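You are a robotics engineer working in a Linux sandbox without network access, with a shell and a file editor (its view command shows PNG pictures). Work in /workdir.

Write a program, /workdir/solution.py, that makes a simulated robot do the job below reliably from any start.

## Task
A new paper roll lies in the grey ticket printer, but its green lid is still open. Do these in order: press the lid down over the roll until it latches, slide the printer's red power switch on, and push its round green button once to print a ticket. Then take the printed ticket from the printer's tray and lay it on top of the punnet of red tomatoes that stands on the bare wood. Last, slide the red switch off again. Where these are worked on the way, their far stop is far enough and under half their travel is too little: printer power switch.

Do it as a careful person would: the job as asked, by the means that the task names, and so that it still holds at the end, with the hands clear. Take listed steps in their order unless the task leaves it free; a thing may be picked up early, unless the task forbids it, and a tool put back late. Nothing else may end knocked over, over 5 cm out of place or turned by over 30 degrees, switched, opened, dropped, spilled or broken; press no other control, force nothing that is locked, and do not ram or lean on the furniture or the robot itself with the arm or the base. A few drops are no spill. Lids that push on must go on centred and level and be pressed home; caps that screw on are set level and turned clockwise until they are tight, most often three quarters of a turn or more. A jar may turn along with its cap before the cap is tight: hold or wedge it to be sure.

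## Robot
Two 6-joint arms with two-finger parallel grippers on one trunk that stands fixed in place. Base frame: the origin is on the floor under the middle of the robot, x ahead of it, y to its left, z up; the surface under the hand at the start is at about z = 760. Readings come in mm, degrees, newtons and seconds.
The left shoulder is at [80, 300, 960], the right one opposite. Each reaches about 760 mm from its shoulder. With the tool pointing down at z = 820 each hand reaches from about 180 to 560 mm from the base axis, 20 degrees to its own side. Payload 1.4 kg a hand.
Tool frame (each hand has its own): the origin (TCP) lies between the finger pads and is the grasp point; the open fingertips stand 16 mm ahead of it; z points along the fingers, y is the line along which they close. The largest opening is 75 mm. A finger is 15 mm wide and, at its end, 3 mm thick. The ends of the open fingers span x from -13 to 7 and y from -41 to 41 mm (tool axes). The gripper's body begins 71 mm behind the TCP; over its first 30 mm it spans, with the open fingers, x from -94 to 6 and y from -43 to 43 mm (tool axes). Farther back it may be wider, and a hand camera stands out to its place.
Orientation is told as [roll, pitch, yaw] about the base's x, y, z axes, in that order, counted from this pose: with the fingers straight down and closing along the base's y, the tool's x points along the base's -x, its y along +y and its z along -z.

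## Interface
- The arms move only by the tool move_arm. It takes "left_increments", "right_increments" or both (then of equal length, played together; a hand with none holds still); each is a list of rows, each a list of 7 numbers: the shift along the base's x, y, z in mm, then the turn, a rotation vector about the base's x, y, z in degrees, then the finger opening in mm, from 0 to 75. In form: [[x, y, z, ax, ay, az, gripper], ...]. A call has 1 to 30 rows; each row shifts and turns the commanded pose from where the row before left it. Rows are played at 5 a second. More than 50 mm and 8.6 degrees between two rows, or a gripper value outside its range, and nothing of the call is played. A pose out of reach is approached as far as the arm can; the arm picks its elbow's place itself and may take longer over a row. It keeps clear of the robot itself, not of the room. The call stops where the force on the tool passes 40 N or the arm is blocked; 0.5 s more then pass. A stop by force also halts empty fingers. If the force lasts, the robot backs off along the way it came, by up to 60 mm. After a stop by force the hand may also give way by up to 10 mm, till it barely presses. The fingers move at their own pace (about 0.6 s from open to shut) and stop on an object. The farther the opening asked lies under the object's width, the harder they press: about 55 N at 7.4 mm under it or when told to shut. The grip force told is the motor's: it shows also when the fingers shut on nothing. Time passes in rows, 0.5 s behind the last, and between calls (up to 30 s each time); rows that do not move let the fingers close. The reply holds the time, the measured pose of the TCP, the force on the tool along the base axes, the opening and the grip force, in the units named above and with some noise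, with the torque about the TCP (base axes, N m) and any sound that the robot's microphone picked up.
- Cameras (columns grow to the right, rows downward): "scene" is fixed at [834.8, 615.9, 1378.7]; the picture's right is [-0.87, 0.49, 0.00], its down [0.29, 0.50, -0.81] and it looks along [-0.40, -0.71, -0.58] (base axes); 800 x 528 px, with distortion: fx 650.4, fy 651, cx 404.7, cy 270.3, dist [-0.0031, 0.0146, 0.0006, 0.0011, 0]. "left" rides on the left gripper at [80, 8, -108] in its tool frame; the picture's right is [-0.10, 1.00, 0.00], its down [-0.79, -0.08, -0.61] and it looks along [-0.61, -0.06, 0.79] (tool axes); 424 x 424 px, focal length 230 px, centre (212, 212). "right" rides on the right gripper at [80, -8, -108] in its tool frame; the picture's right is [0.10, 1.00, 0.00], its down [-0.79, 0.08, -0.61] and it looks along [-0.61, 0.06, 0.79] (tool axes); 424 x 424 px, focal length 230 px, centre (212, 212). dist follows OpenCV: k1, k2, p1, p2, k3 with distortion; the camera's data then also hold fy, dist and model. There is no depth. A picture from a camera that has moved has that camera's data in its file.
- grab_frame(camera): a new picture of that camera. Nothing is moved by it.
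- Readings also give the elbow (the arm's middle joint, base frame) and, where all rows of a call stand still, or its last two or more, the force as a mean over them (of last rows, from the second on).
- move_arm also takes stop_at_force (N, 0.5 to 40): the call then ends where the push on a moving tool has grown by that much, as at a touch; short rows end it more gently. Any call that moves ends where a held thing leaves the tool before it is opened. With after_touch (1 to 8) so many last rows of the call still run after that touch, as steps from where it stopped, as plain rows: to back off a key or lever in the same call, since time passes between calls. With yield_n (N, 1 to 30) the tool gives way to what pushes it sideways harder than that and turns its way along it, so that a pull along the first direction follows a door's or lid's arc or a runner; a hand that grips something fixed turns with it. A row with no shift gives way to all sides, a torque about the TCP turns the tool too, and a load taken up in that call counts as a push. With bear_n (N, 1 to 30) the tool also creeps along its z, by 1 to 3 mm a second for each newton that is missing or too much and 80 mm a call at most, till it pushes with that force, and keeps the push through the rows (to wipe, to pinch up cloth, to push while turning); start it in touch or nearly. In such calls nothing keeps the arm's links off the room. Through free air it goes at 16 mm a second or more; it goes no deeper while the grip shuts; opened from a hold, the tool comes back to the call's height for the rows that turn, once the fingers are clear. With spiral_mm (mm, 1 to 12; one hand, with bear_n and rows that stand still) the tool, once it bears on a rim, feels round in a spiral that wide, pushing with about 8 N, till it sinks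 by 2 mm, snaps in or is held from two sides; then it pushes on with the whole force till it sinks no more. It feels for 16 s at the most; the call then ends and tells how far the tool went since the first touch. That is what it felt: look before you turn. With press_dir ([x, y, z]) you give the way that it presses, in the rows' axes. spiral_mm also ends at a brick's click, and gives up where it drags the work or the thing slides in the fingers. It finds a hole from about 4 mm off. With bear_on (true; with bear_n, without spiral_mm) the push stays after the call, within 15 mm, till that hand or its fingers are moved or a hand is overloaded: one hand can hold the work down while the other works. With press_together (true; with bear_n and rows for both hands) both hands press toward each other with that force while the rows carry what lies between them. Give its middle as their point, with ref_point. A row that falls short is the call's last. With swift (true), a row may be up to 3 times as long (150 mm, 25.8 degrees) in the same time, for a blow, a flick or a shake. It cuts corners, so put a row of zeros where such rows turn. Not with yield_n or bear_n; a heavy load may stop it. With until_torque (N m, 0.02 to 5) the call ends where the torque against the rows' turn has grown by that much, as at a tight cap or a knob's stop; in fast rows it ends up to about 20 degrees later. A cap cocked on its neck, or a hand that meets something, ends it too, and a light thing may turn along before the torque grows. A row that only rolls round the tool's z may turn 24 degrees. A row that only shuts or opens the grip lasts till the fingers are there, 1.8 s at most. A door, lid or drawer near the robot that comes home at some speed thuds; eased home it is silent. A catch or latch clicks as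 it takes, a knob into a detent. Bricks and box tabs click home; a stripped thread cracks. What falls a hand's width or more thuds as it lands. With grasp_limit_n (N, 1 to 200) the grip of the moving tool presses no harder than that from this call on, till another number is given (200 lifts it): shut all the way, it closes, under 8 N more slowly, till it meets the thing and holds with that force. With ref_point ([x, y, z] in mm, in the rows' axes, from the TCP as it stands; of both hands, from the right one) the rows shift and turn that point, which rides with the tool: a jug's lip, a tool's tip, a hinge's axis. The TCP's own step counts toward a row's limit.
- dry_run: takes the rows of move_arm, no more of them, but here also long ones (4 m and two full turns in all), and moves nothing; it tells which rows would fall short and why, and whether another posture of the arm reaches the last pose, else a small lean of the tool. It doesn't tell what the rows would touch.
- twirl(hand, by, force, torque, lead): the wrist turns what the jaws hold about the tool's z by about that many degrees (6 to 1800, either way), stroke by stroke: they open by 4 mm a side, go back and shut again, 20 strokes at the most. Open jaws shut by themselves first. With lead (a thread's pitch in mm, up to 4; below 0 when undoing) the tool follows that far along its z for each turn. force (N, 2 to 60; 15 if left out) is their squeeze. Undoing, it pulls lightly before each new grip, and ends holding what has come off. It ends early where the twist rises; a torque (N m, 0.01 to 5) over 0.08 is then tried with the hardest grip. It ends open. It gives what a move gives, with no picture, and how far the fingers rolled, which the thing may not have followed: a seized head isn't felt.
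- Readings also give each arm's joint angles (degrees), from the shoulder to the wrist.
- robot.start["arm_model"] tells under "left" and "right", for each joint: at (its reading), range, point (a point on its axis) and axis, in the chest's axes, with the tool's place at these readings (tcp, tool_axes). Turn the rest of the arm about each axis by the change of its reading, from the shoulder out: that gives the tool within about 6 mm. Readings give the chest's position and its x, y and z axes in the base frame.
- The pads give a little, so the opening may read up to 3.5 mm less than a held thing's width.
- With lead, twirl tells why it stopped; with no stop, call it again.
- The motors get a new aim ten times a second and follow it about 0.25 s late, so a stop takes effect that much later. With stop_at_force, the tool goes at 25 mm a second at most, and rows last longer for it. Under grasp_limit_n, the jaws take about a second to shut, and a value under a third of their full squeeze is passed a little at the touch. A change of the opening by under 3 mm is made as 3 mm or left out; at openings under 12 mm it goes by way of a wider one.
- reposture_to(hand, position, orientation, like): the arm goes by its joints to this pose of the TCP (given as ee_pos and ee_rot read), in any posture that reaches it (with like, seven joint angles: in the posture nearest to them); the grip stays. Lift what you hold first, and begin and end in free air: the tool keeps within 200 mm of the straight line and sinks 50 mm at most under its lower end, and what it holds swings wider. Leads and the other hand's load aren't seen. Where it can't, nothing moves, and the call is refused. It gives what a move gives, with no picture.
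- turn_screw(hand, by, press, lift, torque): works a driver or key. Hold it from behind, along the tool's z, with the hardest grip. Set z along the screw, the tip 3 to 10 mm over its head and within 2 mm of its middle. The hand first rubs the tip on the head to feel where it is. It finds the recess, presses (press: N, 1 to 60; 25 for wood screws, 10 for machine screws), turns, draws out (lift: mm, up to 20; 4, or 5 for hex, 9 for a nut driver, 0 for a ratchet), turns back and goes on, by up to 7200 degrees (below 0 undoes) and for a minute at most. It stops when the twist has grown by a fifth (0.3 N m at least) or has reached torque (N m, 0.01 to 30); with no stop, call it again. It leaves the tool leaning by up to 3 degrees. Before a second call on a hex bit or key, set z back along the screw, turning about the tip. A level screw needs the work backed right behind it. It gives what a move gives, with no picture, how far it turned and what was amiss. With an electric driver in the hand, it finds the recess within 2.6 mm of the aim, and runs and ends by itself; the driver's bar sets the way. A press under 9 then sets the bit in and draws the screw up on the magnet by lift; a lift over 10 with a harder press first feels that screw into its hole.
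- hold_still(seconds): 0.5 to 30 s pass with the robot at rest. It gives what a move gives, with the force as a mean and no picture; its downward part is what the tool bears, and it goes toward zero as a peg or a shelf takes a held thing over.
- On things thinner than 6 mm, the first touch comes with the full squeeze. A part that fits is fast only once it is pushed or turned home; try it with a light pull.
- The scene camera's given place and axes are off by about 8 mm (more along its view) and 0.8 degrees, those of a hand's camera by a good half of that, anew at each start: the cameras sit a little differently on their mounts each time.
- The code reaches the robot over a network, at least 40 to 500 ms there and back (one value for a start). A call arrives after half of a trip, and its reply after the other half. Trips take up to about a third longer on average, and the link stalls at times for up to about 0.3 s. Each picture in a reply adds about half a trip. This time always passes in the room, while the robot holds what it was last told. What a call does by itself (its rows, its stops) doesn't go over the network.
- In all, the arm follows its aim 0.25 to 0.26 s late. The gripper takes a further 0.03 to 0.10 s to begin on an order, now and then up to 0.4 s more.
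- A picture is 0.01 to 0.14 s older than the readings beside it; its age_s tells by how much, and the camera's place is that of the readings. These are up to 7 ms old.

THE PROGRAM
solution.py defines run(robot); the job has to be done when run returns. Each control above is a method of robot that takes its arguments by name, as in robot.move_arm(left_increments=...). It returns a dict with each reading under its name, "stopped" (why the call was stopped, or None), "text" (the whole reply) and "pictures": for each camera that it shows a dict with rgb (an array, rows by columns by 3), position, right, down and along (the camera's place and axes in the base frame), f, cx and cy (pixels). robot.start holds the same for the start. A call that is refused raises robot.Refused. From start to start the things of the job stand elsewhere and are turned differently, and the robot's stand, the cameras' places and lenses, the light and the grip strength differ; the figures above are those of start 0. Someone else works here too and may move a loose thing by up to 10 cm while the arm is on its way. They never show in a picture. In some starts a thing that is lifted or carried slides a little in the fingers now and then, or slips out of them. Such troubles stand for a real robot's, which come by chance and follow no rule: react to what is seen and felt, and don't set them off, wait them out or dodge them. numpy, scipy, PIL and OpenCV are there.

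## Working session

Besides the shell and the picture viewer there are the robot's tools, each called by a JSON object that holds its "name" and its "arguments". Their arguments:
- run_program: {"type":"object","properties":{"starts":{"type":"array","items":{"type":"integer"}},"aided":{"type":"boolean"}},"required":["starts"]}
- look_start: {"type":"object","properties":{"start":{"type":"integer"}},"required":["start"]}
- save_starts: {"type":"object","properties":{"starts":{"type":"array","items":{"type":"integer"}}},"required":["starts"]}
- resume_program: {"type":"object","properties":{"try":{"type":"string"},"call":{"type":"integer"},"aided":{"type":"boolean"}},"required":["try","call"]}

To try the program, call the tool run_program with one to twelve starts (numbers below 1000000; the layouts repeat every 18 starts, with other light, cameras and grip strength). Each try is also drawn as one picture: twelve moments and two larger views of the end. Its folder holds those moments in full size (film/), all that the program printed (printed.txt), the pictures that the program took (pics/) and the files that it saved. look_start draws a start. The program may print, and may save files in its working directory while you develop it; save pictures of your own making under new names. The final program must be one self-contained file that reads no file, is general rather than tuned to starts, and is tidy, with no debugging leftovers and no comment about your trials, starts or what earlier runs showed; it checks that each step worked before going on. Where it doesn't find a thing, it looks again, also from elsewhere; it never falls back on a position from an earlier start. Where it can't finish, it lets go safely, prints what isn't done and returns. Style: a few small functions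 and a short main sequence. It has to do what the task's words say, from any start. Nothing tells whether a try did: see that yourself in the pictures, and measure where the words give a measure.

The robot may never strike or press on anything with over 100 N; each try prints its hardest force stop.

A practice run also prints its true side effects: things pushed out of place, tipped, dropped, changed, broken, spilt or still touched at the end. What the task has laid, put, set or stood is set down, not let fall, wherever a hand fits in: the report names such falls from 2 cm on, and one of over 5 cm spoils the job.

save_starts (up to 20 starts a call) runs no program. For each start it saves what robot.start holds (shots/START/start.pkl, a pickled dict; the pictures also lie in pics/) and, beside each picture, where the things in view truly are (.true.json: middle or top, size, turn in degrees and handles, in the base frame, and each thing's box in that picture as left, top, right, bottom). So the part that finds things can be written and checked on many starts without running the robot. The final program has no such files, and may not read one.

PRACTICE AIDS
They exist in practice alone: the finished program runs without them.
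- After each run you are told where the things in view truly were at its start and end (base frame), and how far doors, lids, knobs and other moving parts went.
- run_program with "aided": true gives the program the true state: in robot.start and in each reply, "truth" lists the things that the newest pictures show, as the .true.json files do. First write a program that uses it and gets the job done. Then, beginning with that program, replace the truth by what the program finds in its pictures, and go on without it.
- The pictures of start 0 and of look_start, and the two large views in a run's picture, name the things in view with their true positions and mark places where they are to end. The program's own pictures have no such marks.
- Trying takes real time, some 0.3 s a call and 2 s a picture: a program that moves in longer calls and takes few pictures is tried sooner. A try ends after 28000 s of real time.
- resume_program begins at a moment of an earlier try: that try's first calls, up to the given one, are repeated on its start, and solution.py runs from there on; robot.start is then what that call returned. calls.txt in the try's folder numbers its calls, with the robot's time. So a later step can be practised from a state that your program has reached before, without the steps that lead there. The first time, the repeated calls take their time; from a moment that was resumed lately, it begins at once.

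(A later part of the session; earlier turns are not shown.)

View /workdir/w/z.png

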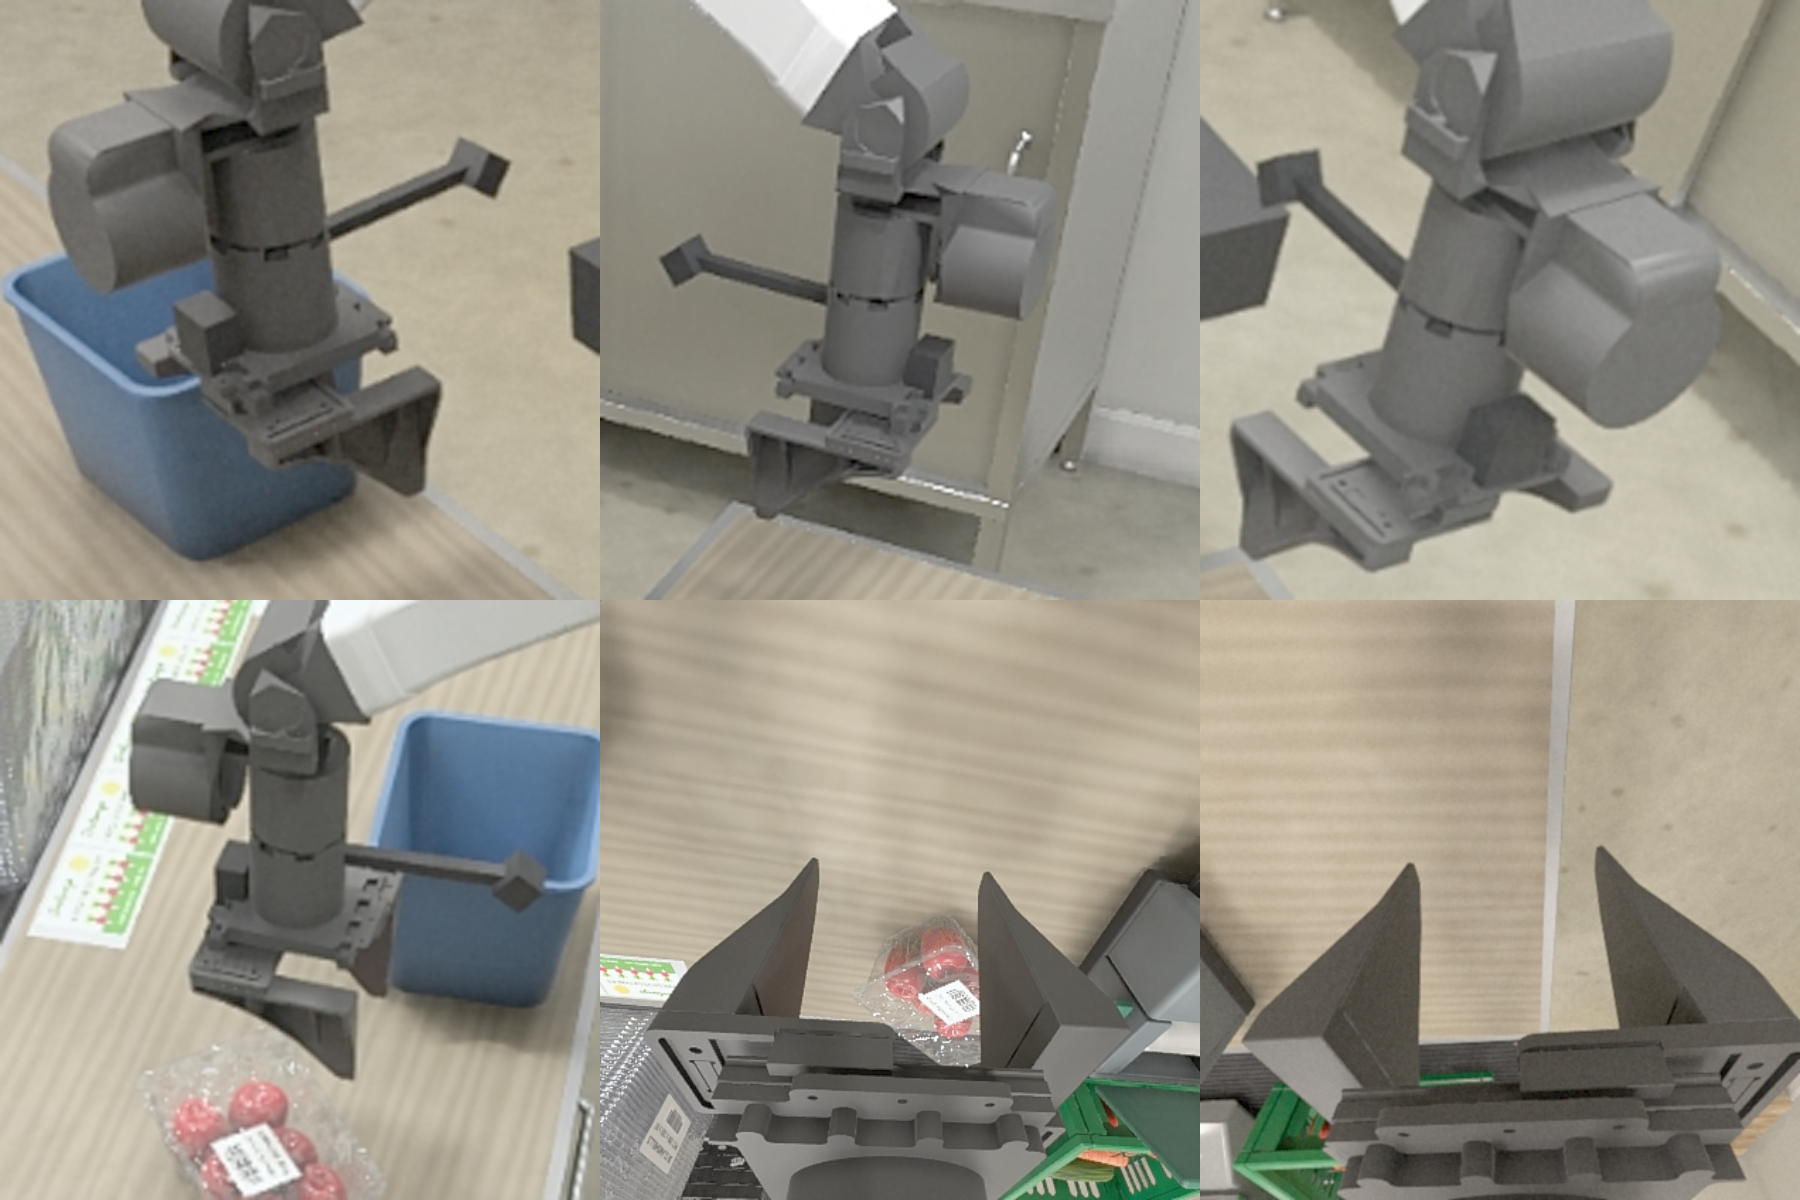

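```bash
cd /workdir; cat > w/lib0.py <<'E'
import numpy as np, cv2, pickle
from scipy.spatial.transform import Rotation as Ro
np.set_printoptions(precision=1,suppress=True,linewidth=200)
DOWN=np.diag([-1.,1,-1])
def Rz(a): return Ro.from_euler('z',a,degrees=True).as_matrix()
def Ry(a): return Ro.from_euler('y',a,degrees=True).as_matrix()
def tool(az,tilt,roll=0): return Rz(az)@Ry(-tilt)@DOWN@Rz(roll)
LOG=[]
class Arm:
    def __init__(s,robot,h):
        s.r=robot;s.h=h;s.read(robot.start);s.cp=s.p.copy();s.cR=s.R.copy();s.g=s.w
    def read(s,d):
        s.d=d;h=s.h
        s.p=np.array(d[h+'_ee_pos']);s.R=Ro.from_euler('xyz',d[h+'_ee_rot'],degrees=True).as_matrix()@DOWN
        s.F=np.array(d[h+'_wrist_force']);s.w=d[h+'_gripper_width']
    def go(s,p=None,R=None,g=None,step=40,still=0,tag='',**kw):
        p=s.cp if p is None else np.array(p,float);R=s.cR if R is None else R
        s.g=s.g if g is None else g
        dp=p-s.cp;rv=Ro.from_matrix(R@s.cR.T).as_rotvec(degrees=True)
        n=int(max(1,np.ceil(np.linalg.norm(dp)/step),np.ceil(np.linalg.norm(rv)/8)))
        rows=[[*map(float,dp/n),*map(float,rv/n),float(s.g)]]*n+[[0]*6+[float(s.g)]]*still
        for i in range(0,len(rows),30):
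            d=s.r.move_arm(**{s.h+'_increments':rows[i:i+30]},**kw);s.read(d)
        s.cp=p;s.cR=R
        s.show(tag);return d
    def show(s,tag):
        d=s.d
        print(tag,s.h,'t',d['time_s'],'cmd',s.cp,'err',s.p-s.cp,'rot',Ro.from_matrix(s.R@s.cR.T).as_rotvec(degrees=True),'F',s.F,'w',s.w,'q',d[s.h+'_joint angles'],d['stopped'],list(d['pictures']),{k:v for k,v in d.items() if 'sound' in k})
def snap(robot,cam,tag):
    d=robot.grab_frame(camera=cam);LOG.append((tag,cam,d));pickle.dump(LOG,open('log.pkl','wb'));return d
def truth(d): return {t['name']:t for t in (d['truth']['things'] if isinstance(d['truth'],dict) else d['truth'])}
E
cat w/lib0.py > solution.py; cat >> solution.py <<'E'
def run(robot):
    print(type(robot.start['truth']))
    T=truth(robot.start);c=np.array(T['ticket printer']['centre'])
    L=Arm(robot,'left');Rr=Arm(robot,'right')
    d=L.go(L.cp+[0,0,100],g=0,tag='up');print(d['text'],d.keys())
    d=snap(robot,'left','a');print(d['text'],d.keys())
    L.go(tag='still');L.go(tag='still')
    L.go(c+[-60,60,200],tool(-28,30),tag='view');snap(robot,'left','b');snap(robot,'scene','b')
    L.go(c+[-30,30,180],tool(-28,50),tag='view');snap(robot,'left','c');snap(robot,'scene','c')
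    L.go(c+[-60,30,140],tool(-28,50),tag='view');snap(robot,'left','d')
    L.go(c+[-60,30,140],tool(-28,50,80),tag='view');snap(robot,'left','e');snap(robot,'scene','e')
    L.go(c+[-60,30,140],tool(-28,50,0),tag='view')
    L.go(c+[-60,30,140],tool(-28,50,-80),tag='view');snap(robot,'left','f');snap(robot,'scene','f')
    L.go(c+[-120,0,140],tool(-28,50,0),g=75,tag='view');snap(robot,'left','g')
    L.go(c+[-150,0,80],tool(-28,60,0),g=75,tag='view');snap(robot,'left','h');snap(robot,'scene','h')
E
```

```text
(no output)
```

{"name": "run_program", "arguments": {"starts": [12], "aided": true}}

```text
start 12: the program ran to its end; ended at 19 s after 24 calls; force stops 0; side effects: none; picture: runs/002_start12/film.png
truly, at the start (base frame, mm): printer lid middle [686.0, 20.0, 899.0], turned to 59.6 degrees (shut 0.0, open 105.0); printer power switch middle [573.0, 63.0, 859.0], slid to 0.0 (shut 0.0, open 24.0); print button middle [575.0, -12.0, 856.0], slid to -0.0 (shut 0.0, open 3.0); tomato punnet middle [574.0, -270.0, 793.0], turned 136.0 degrees; scrap tub middle [450.0, -535.0, 825.0], turned -88.0 degrees; tools drawer middle [517.0, -405.0, 651.0], slid to 0.0 (shut 0.0, open 340.0); supplies drawer middle [517.0, 85.0, 651.0], slid to 0.0 (shut 0.0, open 340.0); printer lid release lever middle [631.0, -53.0, 834.0], slid to -0.0 (shut 0.0, open 6.0); ticket printer middle [596.0, 20.0, 806.0], turned -90.0 degrees; ticket roll middle [656.0, 20.0, 814.0], turned 0.0 degrees
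truly, at the end (base frame, mm): printer lid middle [686.0, 20.0, 899.0], turned to 59.6 degrees (shut 0.0, open 105.0); printer power switch middle [573.0, 63.0, 859.0], slid to 0.0 (shut 0.0, open 24.0); print button middle [575.0, -12.0, 856.0], slid to -0.0 (shut 0.0, open 3.0); tomato punnet middle [574.0, -270.0, 793.0], turned 136.0 degrees; ticket printer middle [596.0, 20.0, 806.0], turned -90.0 degrees; printer lid release lever middle [631.0, -53.0, 834.0], slid to -0.0 (shut 0.0, open 6.0); ticket roll middle [656.0, 20.0, 814.0], turned 0.0 degrees; scrap tub middle [450.0, -535.0, 825.0], turned -88.0 degrees; tools drawer middle [517.0, -405.0, 651.0], slid to 0.0 (shut 0.0, open 340.0)
truly, parts that move: printer lid turns from 0 (shut) to 105 (open) degrees: 59.6 at the start, 59.6 to 59.6 on the way, 59.6 at the end; printer power switch slides from 0 (shut) to 24 (open) mm: 0 at the start, 0 to 0 on the way, 0 at the end; print button slides from 0 (shut) to 3 (open) mm: -0 at the start, -0 to -0 on the way, -0 at the end; tools drawer slides from 0 (shut) to 340 (open) mm: 0 at the start, 0 to 0 on the way, 0 at the end; supplies drawer slides from 0 (shut) to 340 (open) mm: 0 at the start, 0 to 0 on the way, 0 at the end; printer lid release lever slides from 0 (shut) to 6 (open) mm: -0 at the start, -0 to -0 on the way, -0 at the end
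1]
right_wrist_force: [-0.5, 0.5, 0.6]
right_wrist_torque: [0.02, 0.01, 0.0]
right_gripper_width: 75.0
right_grasp_force: 0.1
right_joint angles: [-0.3, 26.7, 0.0, 93.4, 59.7, 90.4, -0.2]
right_elbow: [199.0, -300.9, 1195.9]
left joints allow a turn about the tool's z of: [120.0, -120.0]
chest position: [0.0, -0.1, 960.0]
chest axes: [[1.0, 0.0, 0.0], [0.0, 1.0, 0.0], [0.0, 0.0, 1.0]] dict_keys(['stopped', 'text', 'time_s', 'left_ee_pos', 'left_ee_rot', 'left_wrist_force', 'left_wrist_torque', 'left_gripper_width', 'left_grasp_force', 'left_joint angles', 'left_elbow', 'right_ee_pos', 'right_ee_rot', 'right_wrist_force', 'right_wrist_torque', 'right_gripper_width', 'right_grasp_force', 'right_joint angles', 'right_elbow', "left joints allow a turn about the tool's z of", 'chest position', 'chest axes', 'truth', 'pictures'])
taken dict_keys(['stopped', 'text', 'taken', 'truth', 'pictures'])
still left t 2.0 cmd [397.4 299.6 985.1] err [-0.6  0.  -4.3] rot [ 0.   0.6 -0. ] F [-2.1 -0.6 -2.7] w 0.0 q [0.3, 24.9, 0.0, 74.0, 81.5, 90.4, -0.3] None [] {}
still left t 2.8 cmd [397.4 299.6 985.1] err [-0.6  0.  -4.3] rot [ 0.   0.5 -0. ] F [-0.8 -0.3 -3.5] w 0.0 q [0.3, 24.9, 0.0, 74.0, 81.5, 90.4, -0.3] None [] {}
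view left t 4.7 cmd [ 536.   80. 1006.] err [-0.3  3.   3.9] rot [0.  0.1 0.5] F [-1.2  2.  -0.6] w 0.0 q [24.3, 45.2, 0.0, 36.6, 68.3, 88.4, -2.8] None [] {}
view left t 6.1 cmd [566.  50. 986.] err [ 2.2  1.9 -4.3] rot [0.5 0.5 0.1] F [ 9.9 -4.4  2.7] w 0.0 q [25.7, 32.1, 0.0, 74.4, 24.3, 88.5, -1.6] None [] {}
view left t 7.3 cmd [536.  50. 946.] err [ 0.8  0.3 -6.6] rot [ 0.5  0.8 -0.1] F [ 7.4 -2.9  0.4] w 0.0 q [27.5, 27.4, 0.0, 91.2, 12.4, 89.6, -0.4] None [] {}
view left t 9.9 cmd [536.  50. 946.] err [ 1.1  0.2 -6.4] rot [0.1 1.  0.2] F [ 4.6 -2.2 -0.5] w 0.0 q [33.4, 24.8, 0.0, 101.3, 5.0, 94.0, -76.1] None [] {}
view left t 12.6 cmd [536.  50. 946.] err [-1.9 -1.1  2.2] rot [ 0.3 -0.4 -0.2] F [-7.8  3.7 -2.1] w 0.0 q [28.0, 26.0, 0.0, 91.8, 12.0, 90.2, -0.4] None [] {}
view left t 15.3 cmd [536.  50. 946.] err [-0.3 -1.6 -6.4] rot [ 0.7  0.8 -0.5] F [ 7.7 -3.5  0.5] w 0.0 q [21.9, 25.0, 0.0, 101.1, 5.2, 85.2, 75.4] None [] {}
view left t 18.0 cmd [476.  20. 946.] err [ 3.  -0.6 -3.2] rot [-0.2  0.4  0.1] F [ 1.7 -1.3 -0.9] w 75.0 q [35.1, 19.8, 0.0, 101.6, 8.9, 95.3, 5.0] None [] {}
view left t 19.1 cmd [446.  20. 886.] err [ 2.4 -1.6  3.7] rot [-0.3 -0.4 -0.1] F [ 2.1 -1.5  2.4] w 75.0 q [38.6, 18.1, 0.0, 126.2, -24.4, 99.1, 5.3] None [] {}
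```

```bash
cd /workdir; ls runs/002_start12 runs/002_start12/*/; cat runs/002_start12/calls.txt | head; cat > w/sheet.py <<'E'
import sys,cv2,numpy as np
# sheet.py out cols size files...
out,cols,size=sys.argv[1],int(sys.argv[2]),int(sys.argv[3]);ims=[]
for f in sys.argv[4:]:
    im=cv2.imread(f);s=size/im.shape[1];im=cv2.resize(im,None,fx=s,fy=s,interpolation=cv2.INTER_CUBIC if s>1 else cv2.INTER_AREA)
    cv2.putText(im,f.split('/')[1][:14]+' '+f.split('/')[-1][:-4],(4,16),0,.5,(0,255,255),1);ims.append(im)
H=max(i.shape[0] for i in ims);ims=[cv2.copyMakeBorder(i,0,H-i.shape[0],0,size-i.shape[1],0) for i in ims]
while len(ims)%cols: ims.append(0*ims[0])
cv2.imwrite(out,np.vstack([np.hstack(ims[i:i+cols]) for i in range(0,len(ims),cols)]))
E
python3 w/sheet.py w/z.png 4 424 runs/002_start12/pics/*left.png; python3 w/sheet.py w/z2.png 2 800 $(ls runs/002_start12/pics/*scene.png | tail -4)
```

```text
runs/002_start12:
calls.txt
film
film.png
log.pkl
pics
printed.txt
solution.py

runs/002_start12/film/:
00_0s.png
01_5s.png
02_5s.png
03_6s.png
04_10s.png
05_10s.png
06_15s.png
07_15s.png
08_15s.png
09_19s.png
10_19s.png
11_19s.png

runs/002_start12/pics/:
000_left.json
000_left.png
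000_right.json
000_right.png
000_scene.json
000_scene.png
002_left.json
002_left.png
006_left.json
006_left.png
007_scene.json
007_scene.png
009_left.json
009_left.png
010_scene.json
010_scene.png
012_left.json
012_left.png
014_left.json
014_left.png
015_scene.json
015_scene.png
019_left.json
019_left.png
020_scene.json
020_scene.png
022_left.json
022_left.png
024_left.json
024_left.png
025_scene.json
025_scene.png
1 1.2 s move_arm
2 1.2 s grab_frame
3 2.0 s move_arm
4 2.8 s move_arm
5 4.7 s move_arm
6 4.8 s grab_frame
7 4.8 s grab_frame
8 6.1 s move_arm
9 6.2 s grab_frame
10 6.3 s grab_frame
```

View /workdir/w/z.png

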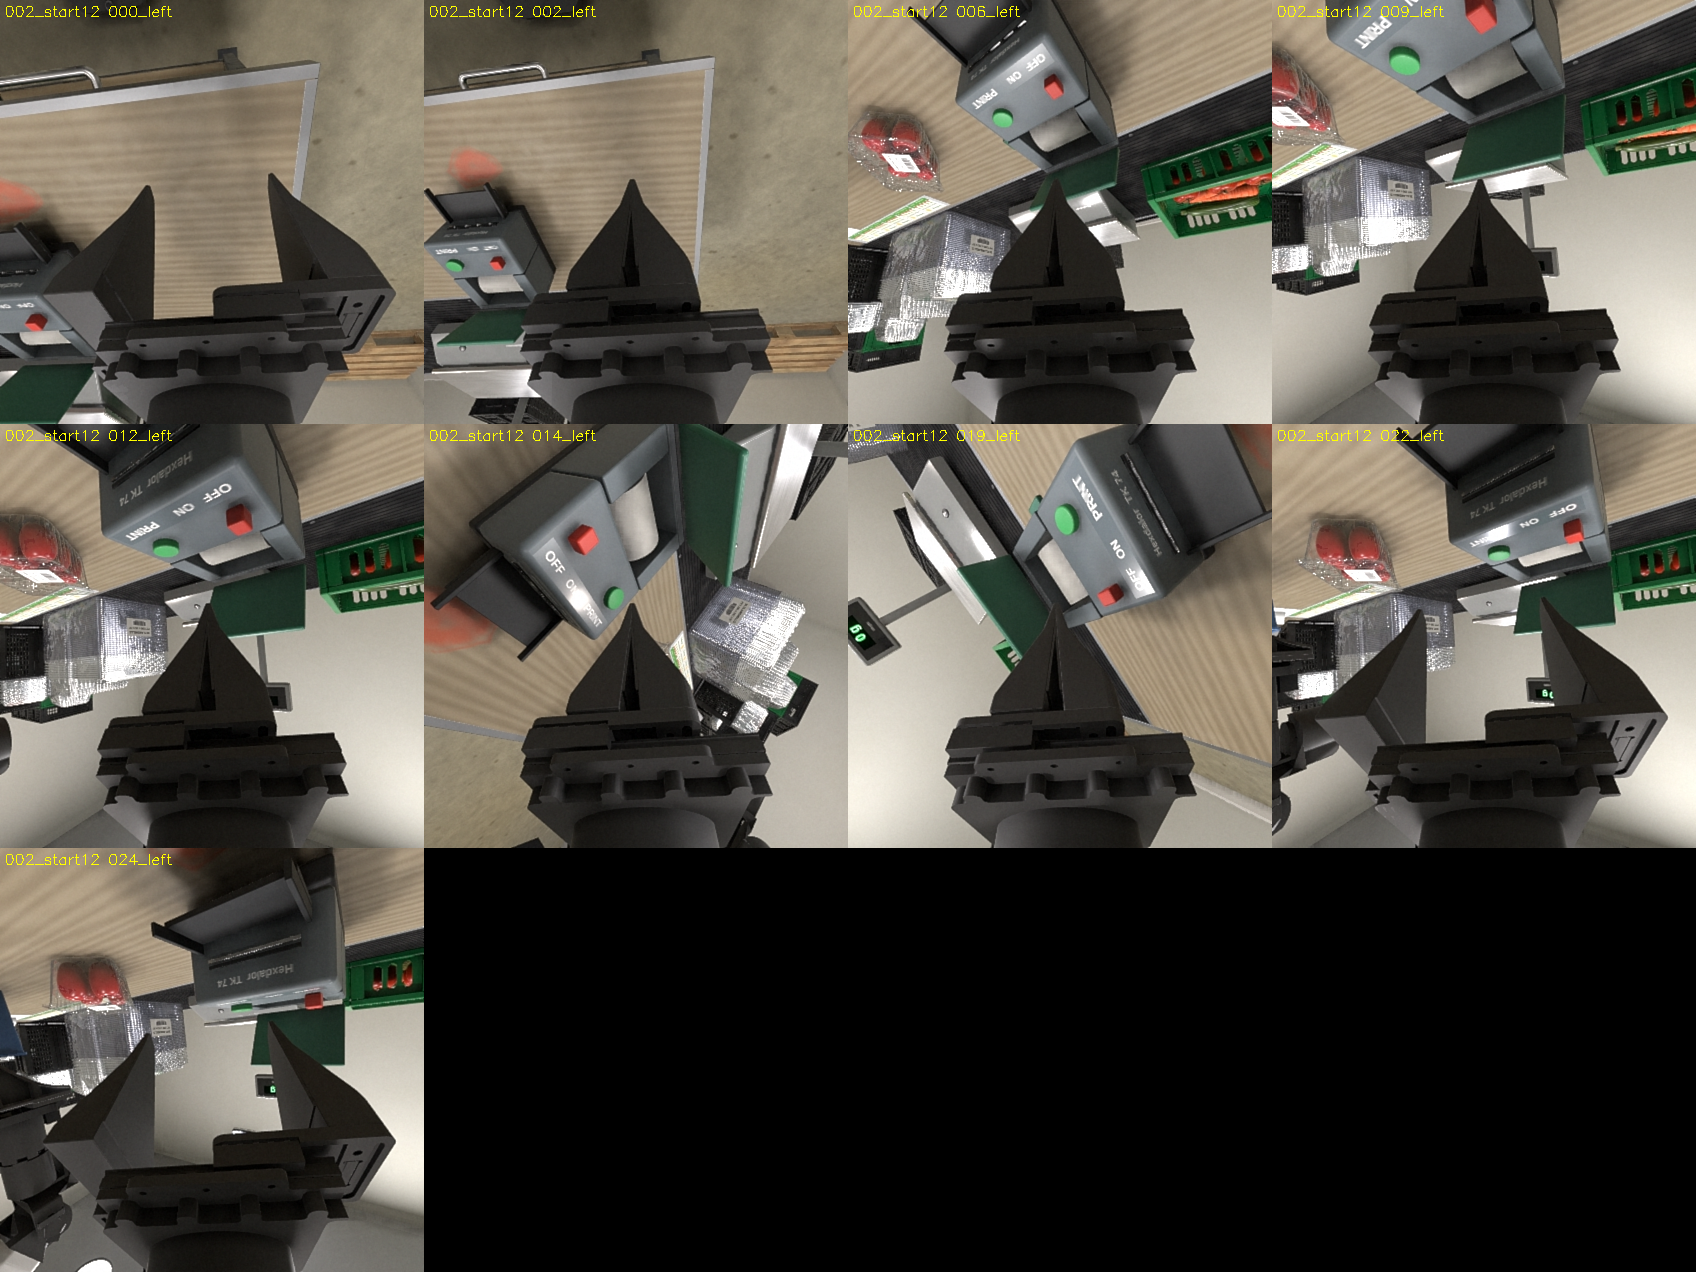

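View /workdir/w/z2.png

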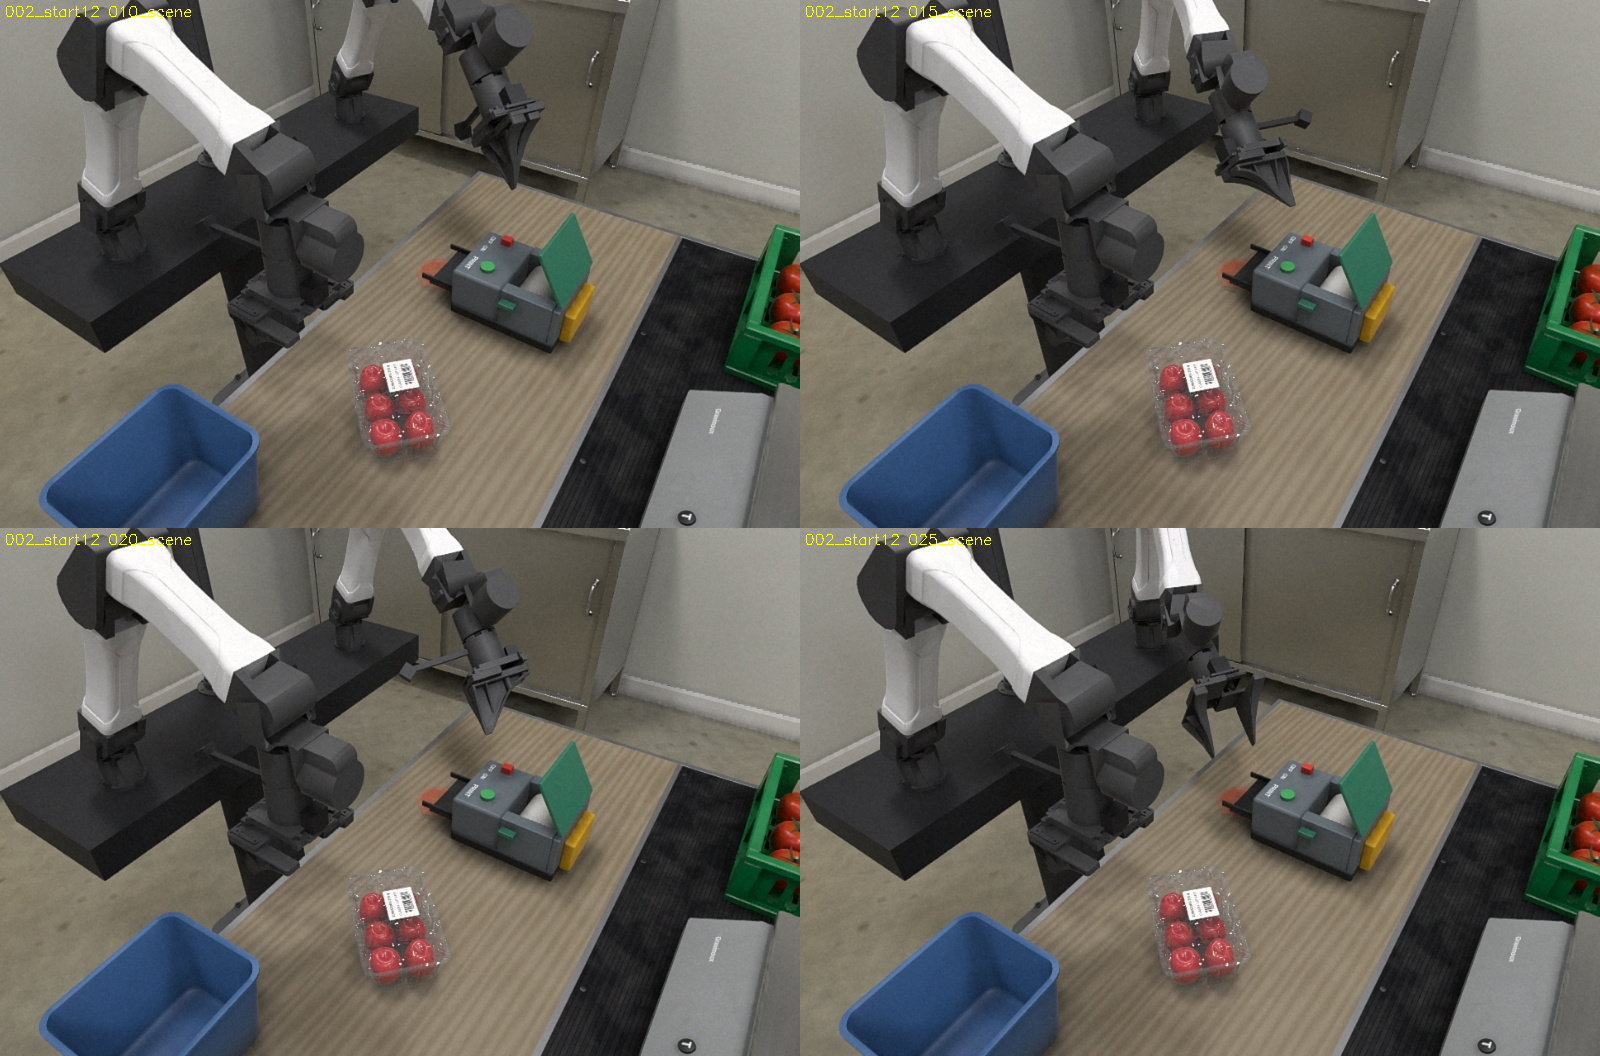

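```bash
cd /workdir; cat > w/t1.py <<'E'
import pickle,numpy as np,cv2
np.set_printoptions(precision=1,suppress=True)
L=pickle.load(open('runs/002_start12/log.pkl','rb'))
def proj(c,P):
    d=np.array(P)-c['position'];z=d@c['along'];return np.array([c['cx']+c['f']*(d@c['right'])/z,c['cy']+c['f']*(d@c['down'])/z]),z
for tag,cam,d in L:
    if cam!='left':continue
    c=d['pictures'][cam];hsv=cv2.cvtColor(c['rgb'],cv2.COLOR_RGB2HSV)
    for nm,P,m in (('sw',[573,63,859],((hsv[...,0]<6)|(hsv[...,0]>172))&(hsv[...,1]>130)&(hsv[...,2]>60)),('bt',[575,-12,856],(abs(hsv[...,0].astype(int)-68)<12)&(hsv[...,1]>90)&(hsv[...,2]>90))):
        uv,z=proj(c,P);n,l,s,cen=cv2.connectedComponentsWithStats(m.astype(np.uint8))
        k=[i for i in range(1,n) if s[i,4]>30]
        if not k: continue
        k=min(k,key=lambda i:np.linalg.norm(cen[i]-uv))
        print(tag,nm,uv,cen[k]+.5,'mm',(cen[k]+.5-uv)*z/c['f'],'z',round(z))
print([t for t in L[3][2]['truth']][:3])
E
python3 w/t1.py
cat w/lib0.py > solution.py; cat >> solution.py <<'E'
def run(robot):
    T=truth(robot.start);c=np.array(T['ticket printer']['centre']);c[2]=760
    L=Arm(robot,'left');Rr=Arm(robot,'right')
    L.go(L.cp+[0,0,100],g=0,tag='up')
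    R=tool(-25,55,40)
    def tip(p,R=R): return c+np.array(p)-16*R[:,2]
    L.go(tip([20,0,220]),R,tag='view');snap(robot,'left','b')
    L.go(tip([90,0,205]),R,tag='over');snap(robot,'left','b');snap(robot,'scene','b')
    for a in (62,50,35,20,10):
        r=75;t=np.radians(a)
        L.go(tip([114-r*np.cos(t)+8*np.sin(t),0,97+r*np.sin(t)+8*np.cos(t)]),step=10,tag=f'arc{a}');snap(robot,'left','b');snap(robot,'scene','b')
    for z in (105,100,95,90,85):
        d=L.go(tip([39,0,z]),step=5,tag=f'press{z}');print(d['text'][:80].replace('\n','|'),[l for l in d['text'].split('\n') if 'ound' in l or 'lick' in l])
        d=snap(robot,'left','b');print(truth(d).get('printer lid'))
    L.go(tip([20,0,150]),tag='up');d=snap(robot,'left','b');print(truth(d).get('printer lid'));snap(robot,'scene','b')
E
```

```text
a sw [ 70.1 268.2] [ 73.9 263.1] mm [ 5.7 -7.9] z 351
a bt [ 25.7 271.1] [ 30.3 266.3] mm [ 7.2 -7.6] z 359
b sw [208.4  87.7] [205.7  86.8] mm [-2.6 -0.8] z 231
b bt [155.6 119.2] [154.8 119.5] mm [-1.   0.4] z 269
c sw [217.3   7.5] [209.3  14.3] mm [-4.8  4.1] z 139
c bt [135.5  59.1] [132.9  63.4] mm [-2.   3.4] z 180
d sw [246.6  96. ] [239.4  97.1] mm [-5.1  0.8] z 163
d bt [168.8 123.9] [165.8 126.6] mm [-2.7  2.4] z 204
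e sw [156.9 116. ] [159.3 115.5] mm [ 1.8 -0.4] z 171
e bt [188. 176.] [191.7 174.7] mm [ 3.8 -1.4] z 236
f sw [268.1 175.9] [262.6 171.2] mm [-4.9 -4.1] z 202
f bt [224.4  98.1] [217.4  96.2] mm [-5.8 -1.6] z 191
g sw [308.7 108.4] [301.7 107.8] mm [-5.9 -0.5] z 195
g bt [230.6 129.3] [226.2 129.6] mm [-4.5  0.3] z 236
h sw [320.3 155.9] [313.9 153.4] mm [-5.9 -2.3] z 212
h bt [245.2 161.7] [388.7 153.7] mm [157.3  -8.8] z 252
[{'name': 'printer lid', 'centre': [686.0, 20.0, 899.0], 'handles': [[663.0, 20.0, 936.0]], 'moves': 'turns', 'axis': [0.0, 1.0, 0.0], 'pivot': [710.0, 20.0, 857.0], 'now': 59.6, 'shut_open': [0.0, 105.0]}, {'name': 'printer power switch', 'centre': [573.0, 63.0, 859.0], 'moves': 'slides', 'axis': [0.0, -1.0, 0.0], 'now': 0.0, 'shut_open': [0.0, 24.0]}, {'name': 'print button', 'centre': [575.0, -12.0, 856.0], 'moves': 'slides', 'axis': [0.0, 0.0, -1.0], 'now': -0.0, 'shut_open': [0.0, 3.0]}]
```

{"name": "run_program", "arguments": {"starts": [12], "aided": true}}

```text
start 12: the program ran to its end; ended at 17 s after 34 calls; force stops 0; side effects: none; picture: runs/003_start12/film.png
truly, at the start (base frame, mm): printer lid middle [686.0, 20.0, 899.0], turned to 59.6 degrees (shut 0.0, open 105.0); printer power switch middle [573.0, 63.0, 859.0], slid to 0.0 (shut 0.0, open 24.0); print button middle [575.0, -12.0, 856.0], slid to -0.0 (shut 0.0, open 3.0); tomato punnet middle [574.0, -270.0, 793.0], turned 136.0 degrees; scrap tub middle [450.0, -535.0, 825.0], turned -88.0 degrees; tools drawer middle [517.0, -405.0, 651.0], slid to 0.0 (shut 0.0, open 340.0); supplies drawer middle [517.0, 85.0, 651.0], slid to 0.0 (shut 0.0, open 340.0); printer lid release lever middle [631.0, -53.0, 834.0], slid to -0.0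 (shut 0.0, open 6.0); ticket printer middle [596.0, 20.0, 806.0], turned -90.0 degrees; ticket roll middle [656.0, 20.0, 814.0], turned 0.0 degrees
truly, at the end (base frame, mm): printer lid middle [663.0, 20.0, 867.0], turned to 12.1 degrees (shut 0.0, open 105.0); printer power switch middle [573.0, 63.0, 859.0], slid to 0.0 (shut 0.0, open 24.0); print button middle [575.0, -12.0, 856.0], slid to -0.0 (shut 0.0, open 3.0); tomato punnet middle [574.0, -270.0, 793.0], turned 136.0 degrees; ticket printer middle [597.0, 20.0, 806.0], turned -90.0 degrees; ticket roll middle [656.0, 20.0, 814.0], turned 0.0 degrees; printer lid release lever middle [631.0, -53.0, 834.0], slid to -0.0 (shut 0.0, open 6.0); scrap tub middle [450.0, -535.0, 825.0], turned -88.0 degrees; tools drawer middle [517.0, -405.0, 651.0], slid to 0.0 (shut 0.0, open 340.0); label strip middle [750.0, -510.0, 760.0], turned -89.0 degrees; tomato middle [1003.0, 144.0, 794.0]; vegetable label middle [750.0, -522.0, 761.0], turned -89.0 degrees; packing scale tare button middle [936.0, -240.0, 824.0], slid to -0.0 (shut 0.0, open 2.0)
truly, parts that move: printer lid turns from 0 (shut) to 105 (open) degrees: 59.6 at the start, 8.2 to 59.6 on the way, 12.1 at the end; printer power switch slides from 0 (shut) to 24 (open) mm: 0 at the start, 0 to 0 on the way, 0 at the end; print button slides from 0 (shut) to 3 (open) mm: -0 at the start, -0 to -0 on the way, -0 at the end; tools drawer slides from 0 (shut) to 340 (open) mm: 0 at the start, 0 to 0 on the way, 0 at the end; supplies drawer slides from 0 (shut) to 340 (open) mm: 0 at the start, 0 to 0 on the way, 0 at the end; printer lid release lever slides from 0 (shut) to 6 (open) mm: -0 at the start, -0 to -0 on the way, -0 at the end; packing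 scale tare button slides from 0 (shut) to 2 (open) mm: -0 at the start, -0 to -0 on the way, -0 at the end
.9, 93.8, -38.1] None [] {}
time_s: 12.6|left_ee_pos: [632.5, 25.4, 887.3]|left_ee_rot: [45.3, -39.7, -82.2] []
{'name': 'printer lid', 'centre': [663.0, 20.0, 865.0], 'handles': [[619.0, 20.0, 871.0]], 'moves': 'turns', 'axis': [0.0, 1.0, 0.0], 'pivot': [710.0, 20.0, 857.0], 'now': 8.7, 'shut_open': [0.0, 105.0]}
press100 left t 13.5 cmd [623.1  25.5 869.2] err [ 9.8 -0.5 17.6] rot [-0.7 -2.6  0.1] F [ 3.3 -1.2  1.9] w 0.0 q [29.1, 48.3, 0.0, 76.8, -2.6, 93.8, -38.1] None [] {}
time_s: 13.5|left_ee_pos: [632.9, 25.0, 886.8]|left_ee_rot: [45.7, -39.9, -82.5] []
{'name': 'printer lid', 'centre': [663.0, 20.0, 865.0], 'handles': [[619.0, 20.0, 871.0]], 'moves': 'turns', 'axis': [0.0, 1.0, 0.0], 'pivot': [710.0, 20.0, 857.0], 'now': 8.8, 'shut_open': [0.0, 105.0]}
press95 left t 14.3 cmd [623.1  25.5 864.2] err [10.3 -0.6 21.9] rot [-0.9 -2.9  0.1] F [ 3.2 -0.1  2.2] w 0.0 q [29.1, 48.3, 0.0, 77.3, -3.5, 93.8, -38.1] None [] {}
time_s: 14.3|left_ee_pos: [633.4, 24.9, 886.1]|left_ee_rot: [46.1, -40.2, -82.8] []
{'name': 'printer lid', 'centre': [663.0, 20.0, 864.0], 'handles': [[619.0, 20.0, 870.0]], 'moves': 'turns', 'axis': [0.0, 1.0, 0.0], 'pivot': [710.0, 20.0, 857.0], 'now': 8.4, 'shut_open': [0.0, 105.0]}
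press90 left t 15.2 cmd [623.1  25.5 859.2] err [10.8 -1.1 26.6] rot [-1.1 -3.2  0.1] F [0.3 0.  3.9] w 0.0 q [29.1, 48.4, 0.0, 77.4, -4.0, 93.8, -38.1] None [] {}
time_s: 15.2|left_ee_pos: [633.9, 24.4, 885.8]|left_ee_rot: [46.4, -40.4, -83.0] []
{'name': 'printer lid', 'centre': [663.0, 20.0, 864.0], 'handles': [[619.0, 20.0, 871.0]], 'moves': 'turns', 'axis': [0.0, 1.0, 0.0], 'pivot': [710.0, 20.0, 857.0], 'now': 8.6, 'shut_open': [0.0, 105.0]}
press85 left t 16.0 cmd [623.1  25.5 854.2] err [12.1 -1.8 30.7] rot [-1.4 -3.8  0.1] F [ 1.5 -1.   4.2] w 0.0 q [29.1, 48.6, 0.0, 77.8, -5.4, 93.8, -38.1] None [] {}
time_s: 16.0|left_ee_pos: [635.2, 23.7, 884.9]|left_ee_rot: [47.2, -40.8, -83.5] []
{'name': 'printer lid', 'centre': [663.0, 20.0, 864.0], 'handles': [[619.0, 20.0, 870.0]], 'moves': 'turns', 'axis': [0.0, 1.0, 0.0], 'pivot': [710.0, 20.0, 857.0], 'now': 8.2, 'shut_open': [0.0, 105.0]}
up left t 17.1 cmd [604.1  25.5 919.2] err [ 2.1  0.9 -5.7] rot [ 0.3  0.3 -0.3] F [ 9.2 -4.7 -0.5] w 0.0 q [30.2, 41.8, 0.0, 79.7, 4.0, 94.1, -37.3] None [] {}
{'name': 'printer lid', 'centre': [663.0, 20.0, 867.0], 'handles': [[620.0, 20.0, 876.0]], 'moves': 'turns', 'axis': [0.0, 1.0, 0.0], 'pivot': [710.0, 20.0, 857.0], 'now': 12.1, 'shut_open': [0.0, 105.0]}
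```

```bash
cd /workdir; grep -v "^{\|^time" runs/003_start12/printed.txt | cut -c1-150; python3 w/sheet.py w/z.png 4 424 $(ls runs/003_start12/pics/*left.png | sed -n '2,9p;13,14p')  $(ls runs/003_start12/pics/*scene.png | sed -n '3p;7p')
```

```text
up left t 1.2 cmd [397.4 299.6 985.1] err [-1.5 -0.1 -3.9] rot [ 0.   0.7 -0. ] F [-2.9 -0.5 -3.4] w 0.0 q [0.3, 24.9, 0.0, 74.0, 81.8, 90.4, -0.3] No
view left t 3.9 cmd [604.1  25.5 989.2] err [-2.3  4.6  1.6] rot [-0.   0.4  0.5] F [-10.9   6.7  -3.6] w 0.0 q [30.2, 37.1, 0.0, 69.7, 18.8, 94.6, -3
over left t 5.0 cmd [674.1  25.5 974.2] err [-1.  -1.9  5.1] rot [-0.2 -0.4  0.1] F [-14.8   7.   -3.6] w 0.0 q [27.1, 59.0, 0.0, 33.9, 31.7, 91.9, -3
arc62 left t 6.7 cmd [670.   25.5 936.2] err [-0.6 -0.3 -6.3] rot [0.4 0.8 0.2] F [14.8 -7.3  0.4] w 0.0 q [27.1, 57.2, 0.0, 47.8, 20.9, 91.9, -38.7] 
arc50 left t 7.9 cmd [656.   25.5 928.8] err [ 0.7  2.8 -8.4] rot [0.6 1.  0. ] F [13.2 -5.9  0.1] w 0.0 q [27.4, 53.2, 0.0, 57.1, 15.9, 92.0, -38.7] 
arc35 left t 9.0 cmd [641.3  25.5 915.7] err [ 0.1  2.1 -8.3] rot [ 0.7  1.  -0.2] F [11.9 -5.   0. ] w 0.0 q [28.2, 50.0, 0.0, 66.1, 10.2, 92.5, -38.
arc20 left t 10.2 cmd [630.4  25.5 899.3] err [ 2.   1.7 -5.4] rot [ 0.5  0.5 -0.2] F [ 8.7 -3.2 -0.8] w 0.0 q [28.7, 48.6, 0.0, 72.0, 5.1, 93.0, -38.
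arc10 left t 11.3 cmd [625.7  25.5 887.1] err [5.9 1.  2.9] rot [ 0.1 -0.7 -0.1] F [ 5.8 -2.1  0.3] w 0.0 q [28.9, 48.2, 0.0, 74.6, 1.5, 93.4, -38.1] 
press105 left t 12.6 cmd [623.1  25.5 874.2] err [ 9.4 -0.1 13.1] rot [-0.5 -2.2  0.2] F [ 7.4 -2.7  2.3] w 0.0 q [29.1, 48.3, 0.0, 76.5, -1.9, 93.8, 
press100 left t 13.5 cmd [623.1  25.5 869.2] err [ 9.8 -0.5 17.6] rot [-0.7 -2.6  0.1] F [ 3.3 -1.2  1.9] w 0.0 q [29.1, 48.3, 0.0, 76.8, -2.6, 93.8, 
press95 left t 14.3 cmd [623.1  25.5 864.2] err [10.3 -0.6 21.9] rot [-0.9 -2.9  0.1] F [ 3.2 -0.1  2.2] w 0.0 q [29.1, 48.3, 0.0, 77.3, -3.5, 93.8, -
press90 left t 15.2 cmd [623.1  25.5 859.2] err [10.8 -1.1 26.6] rot [-1.1 -3.2  0.1] F [0.3 0.  3.9] w 0.0 q [29.1, 48.4, 0.0, 77.4, -4.0, 93.8, -38.
press85 left t 16.0 cmd [623.1  25.5 854.2] err [12.1 -1.8 30.7] rot [-1.4 -3.8  0.1] F [ 1.5 -1.   4.2] w 0.0 q [29.1, 48.6, 0.0, 77.8, -5.4, 93.8, -
up left t 17.1 cmd [604.1  25.5 919.2] err [ 2.1  0.9 -5.7] rot [ 0.3  0.3 -0.3] F [ 9.2 -4.7 -0.5] w 0.0 q [30.2, 41.8, 0.0, 79.7, 4.0, 94.1, -37.3] 
```

View /workdir/w/z.png

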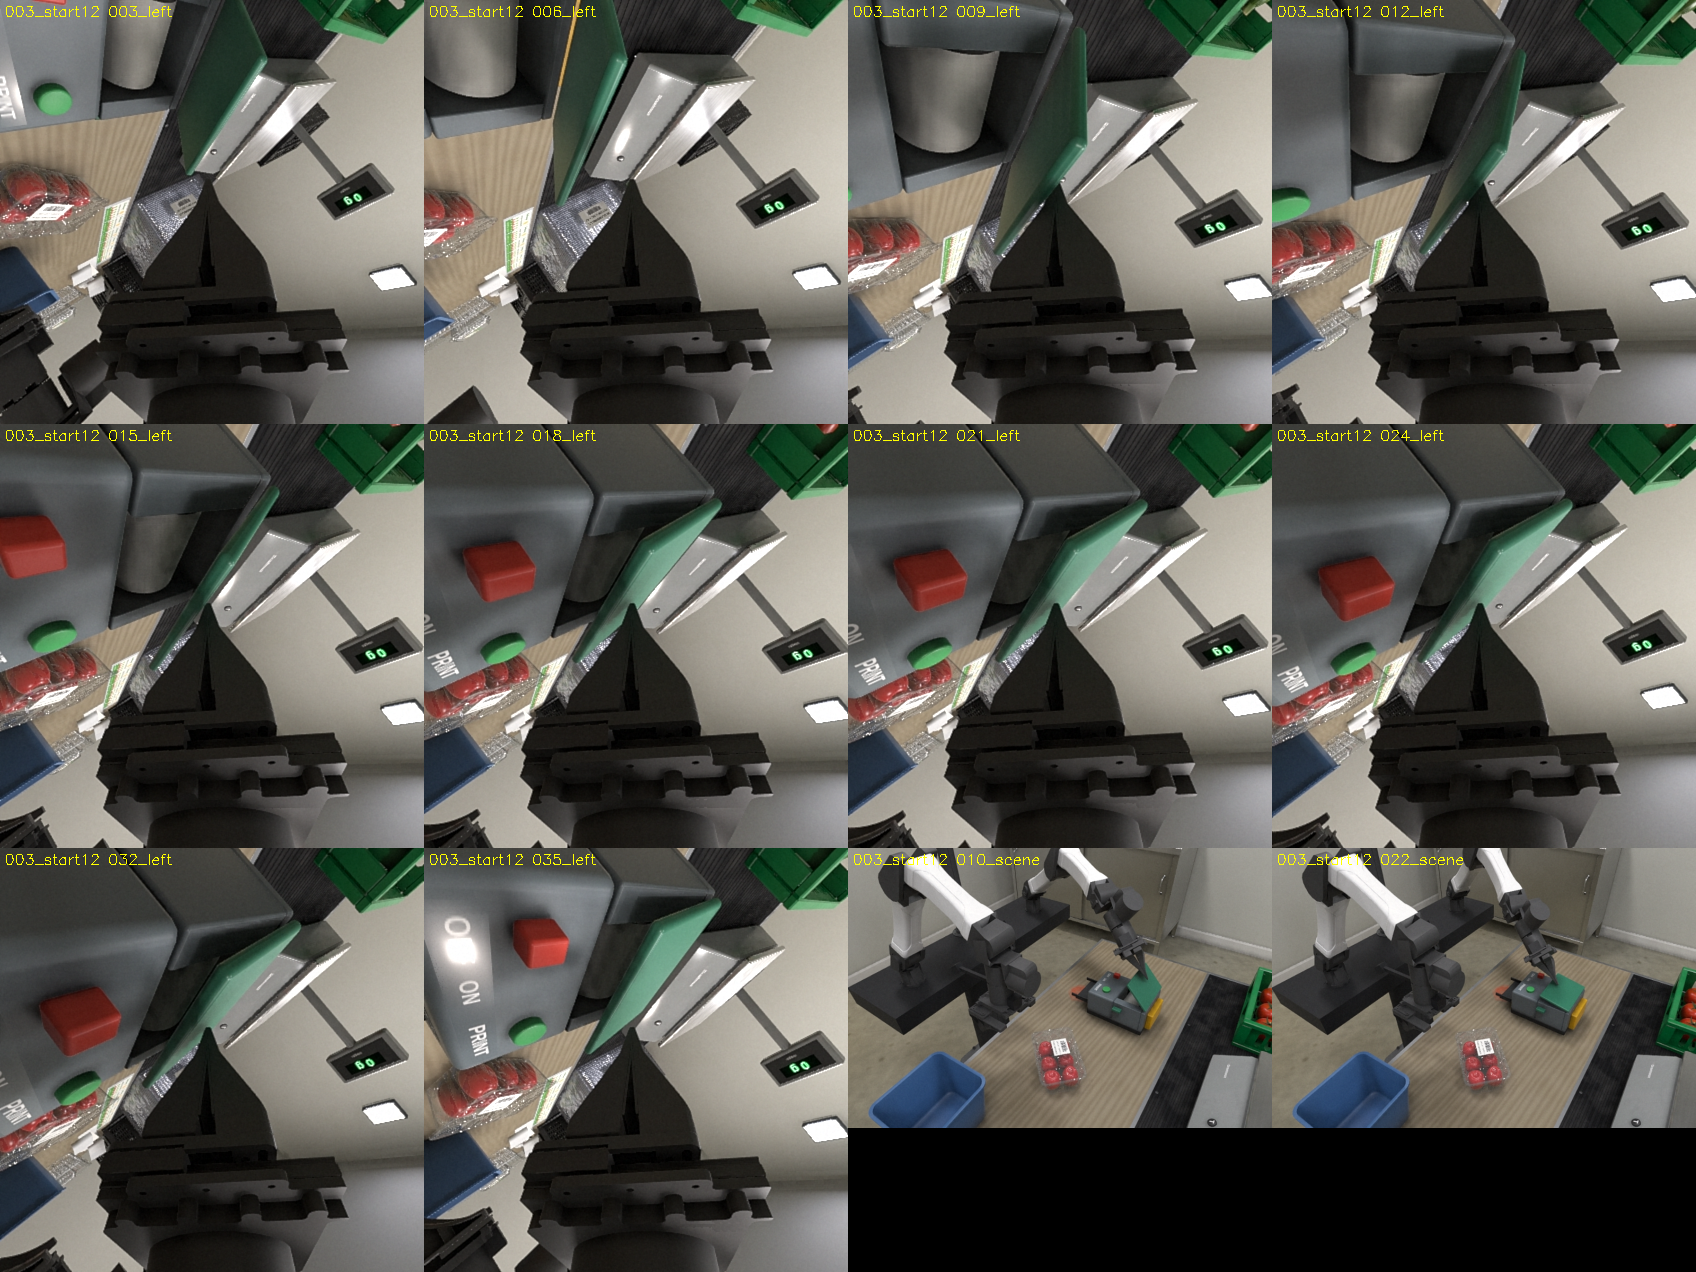

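```bash
cd /workdir; cat runs/003_start12/calls.txt | sed -n 15,24p; cat w/lib0.py > solution.py; cat >> solution.py <<'E'
def run(robot):
    c=np.array([596,20,760.])
    L=Arm(robot,'left')
    R=tool(-25,55,40)
    def tip(p,R=R): return c+np.array(p)-16*R[:,2]
    r=75;t=np.radians(10)
    L.cp=tip([114-r*np.cos(t)+8*np.sin(t),0,97+r*np.sin(t)+8*np.cos(t)]);L.cR=R;L.g=0
    for n in (6,10,15,20,25):
        d=L.go(still=8,bear_n=n,press_dir=[0,0,-1],tag=f'bear{n}');print(d['text'])
        d=snap(robot,'left','b');a=truth(d).get('printer lid')['now'];print(a)
        if a<2: break
    L.go(tag='still')
    L.go(tip([20,0,150]),tag='up');d=snap(robot,'left','b');print(truth(d).get('printer lid'));snap(robot,'scene','b')
E
```

```text
15 9.1 s grab_frame
16 10.2 s move_arm
17 10.2 s grab_frame
18 10.3 s grab_frame
19 11.3 s move_arm
20 11.3 s grab_frame
21 11.4 s grab_frame
22 12.6 s move_arm
23 12.7 s grab_frame
24 13.5 s move_arm
```

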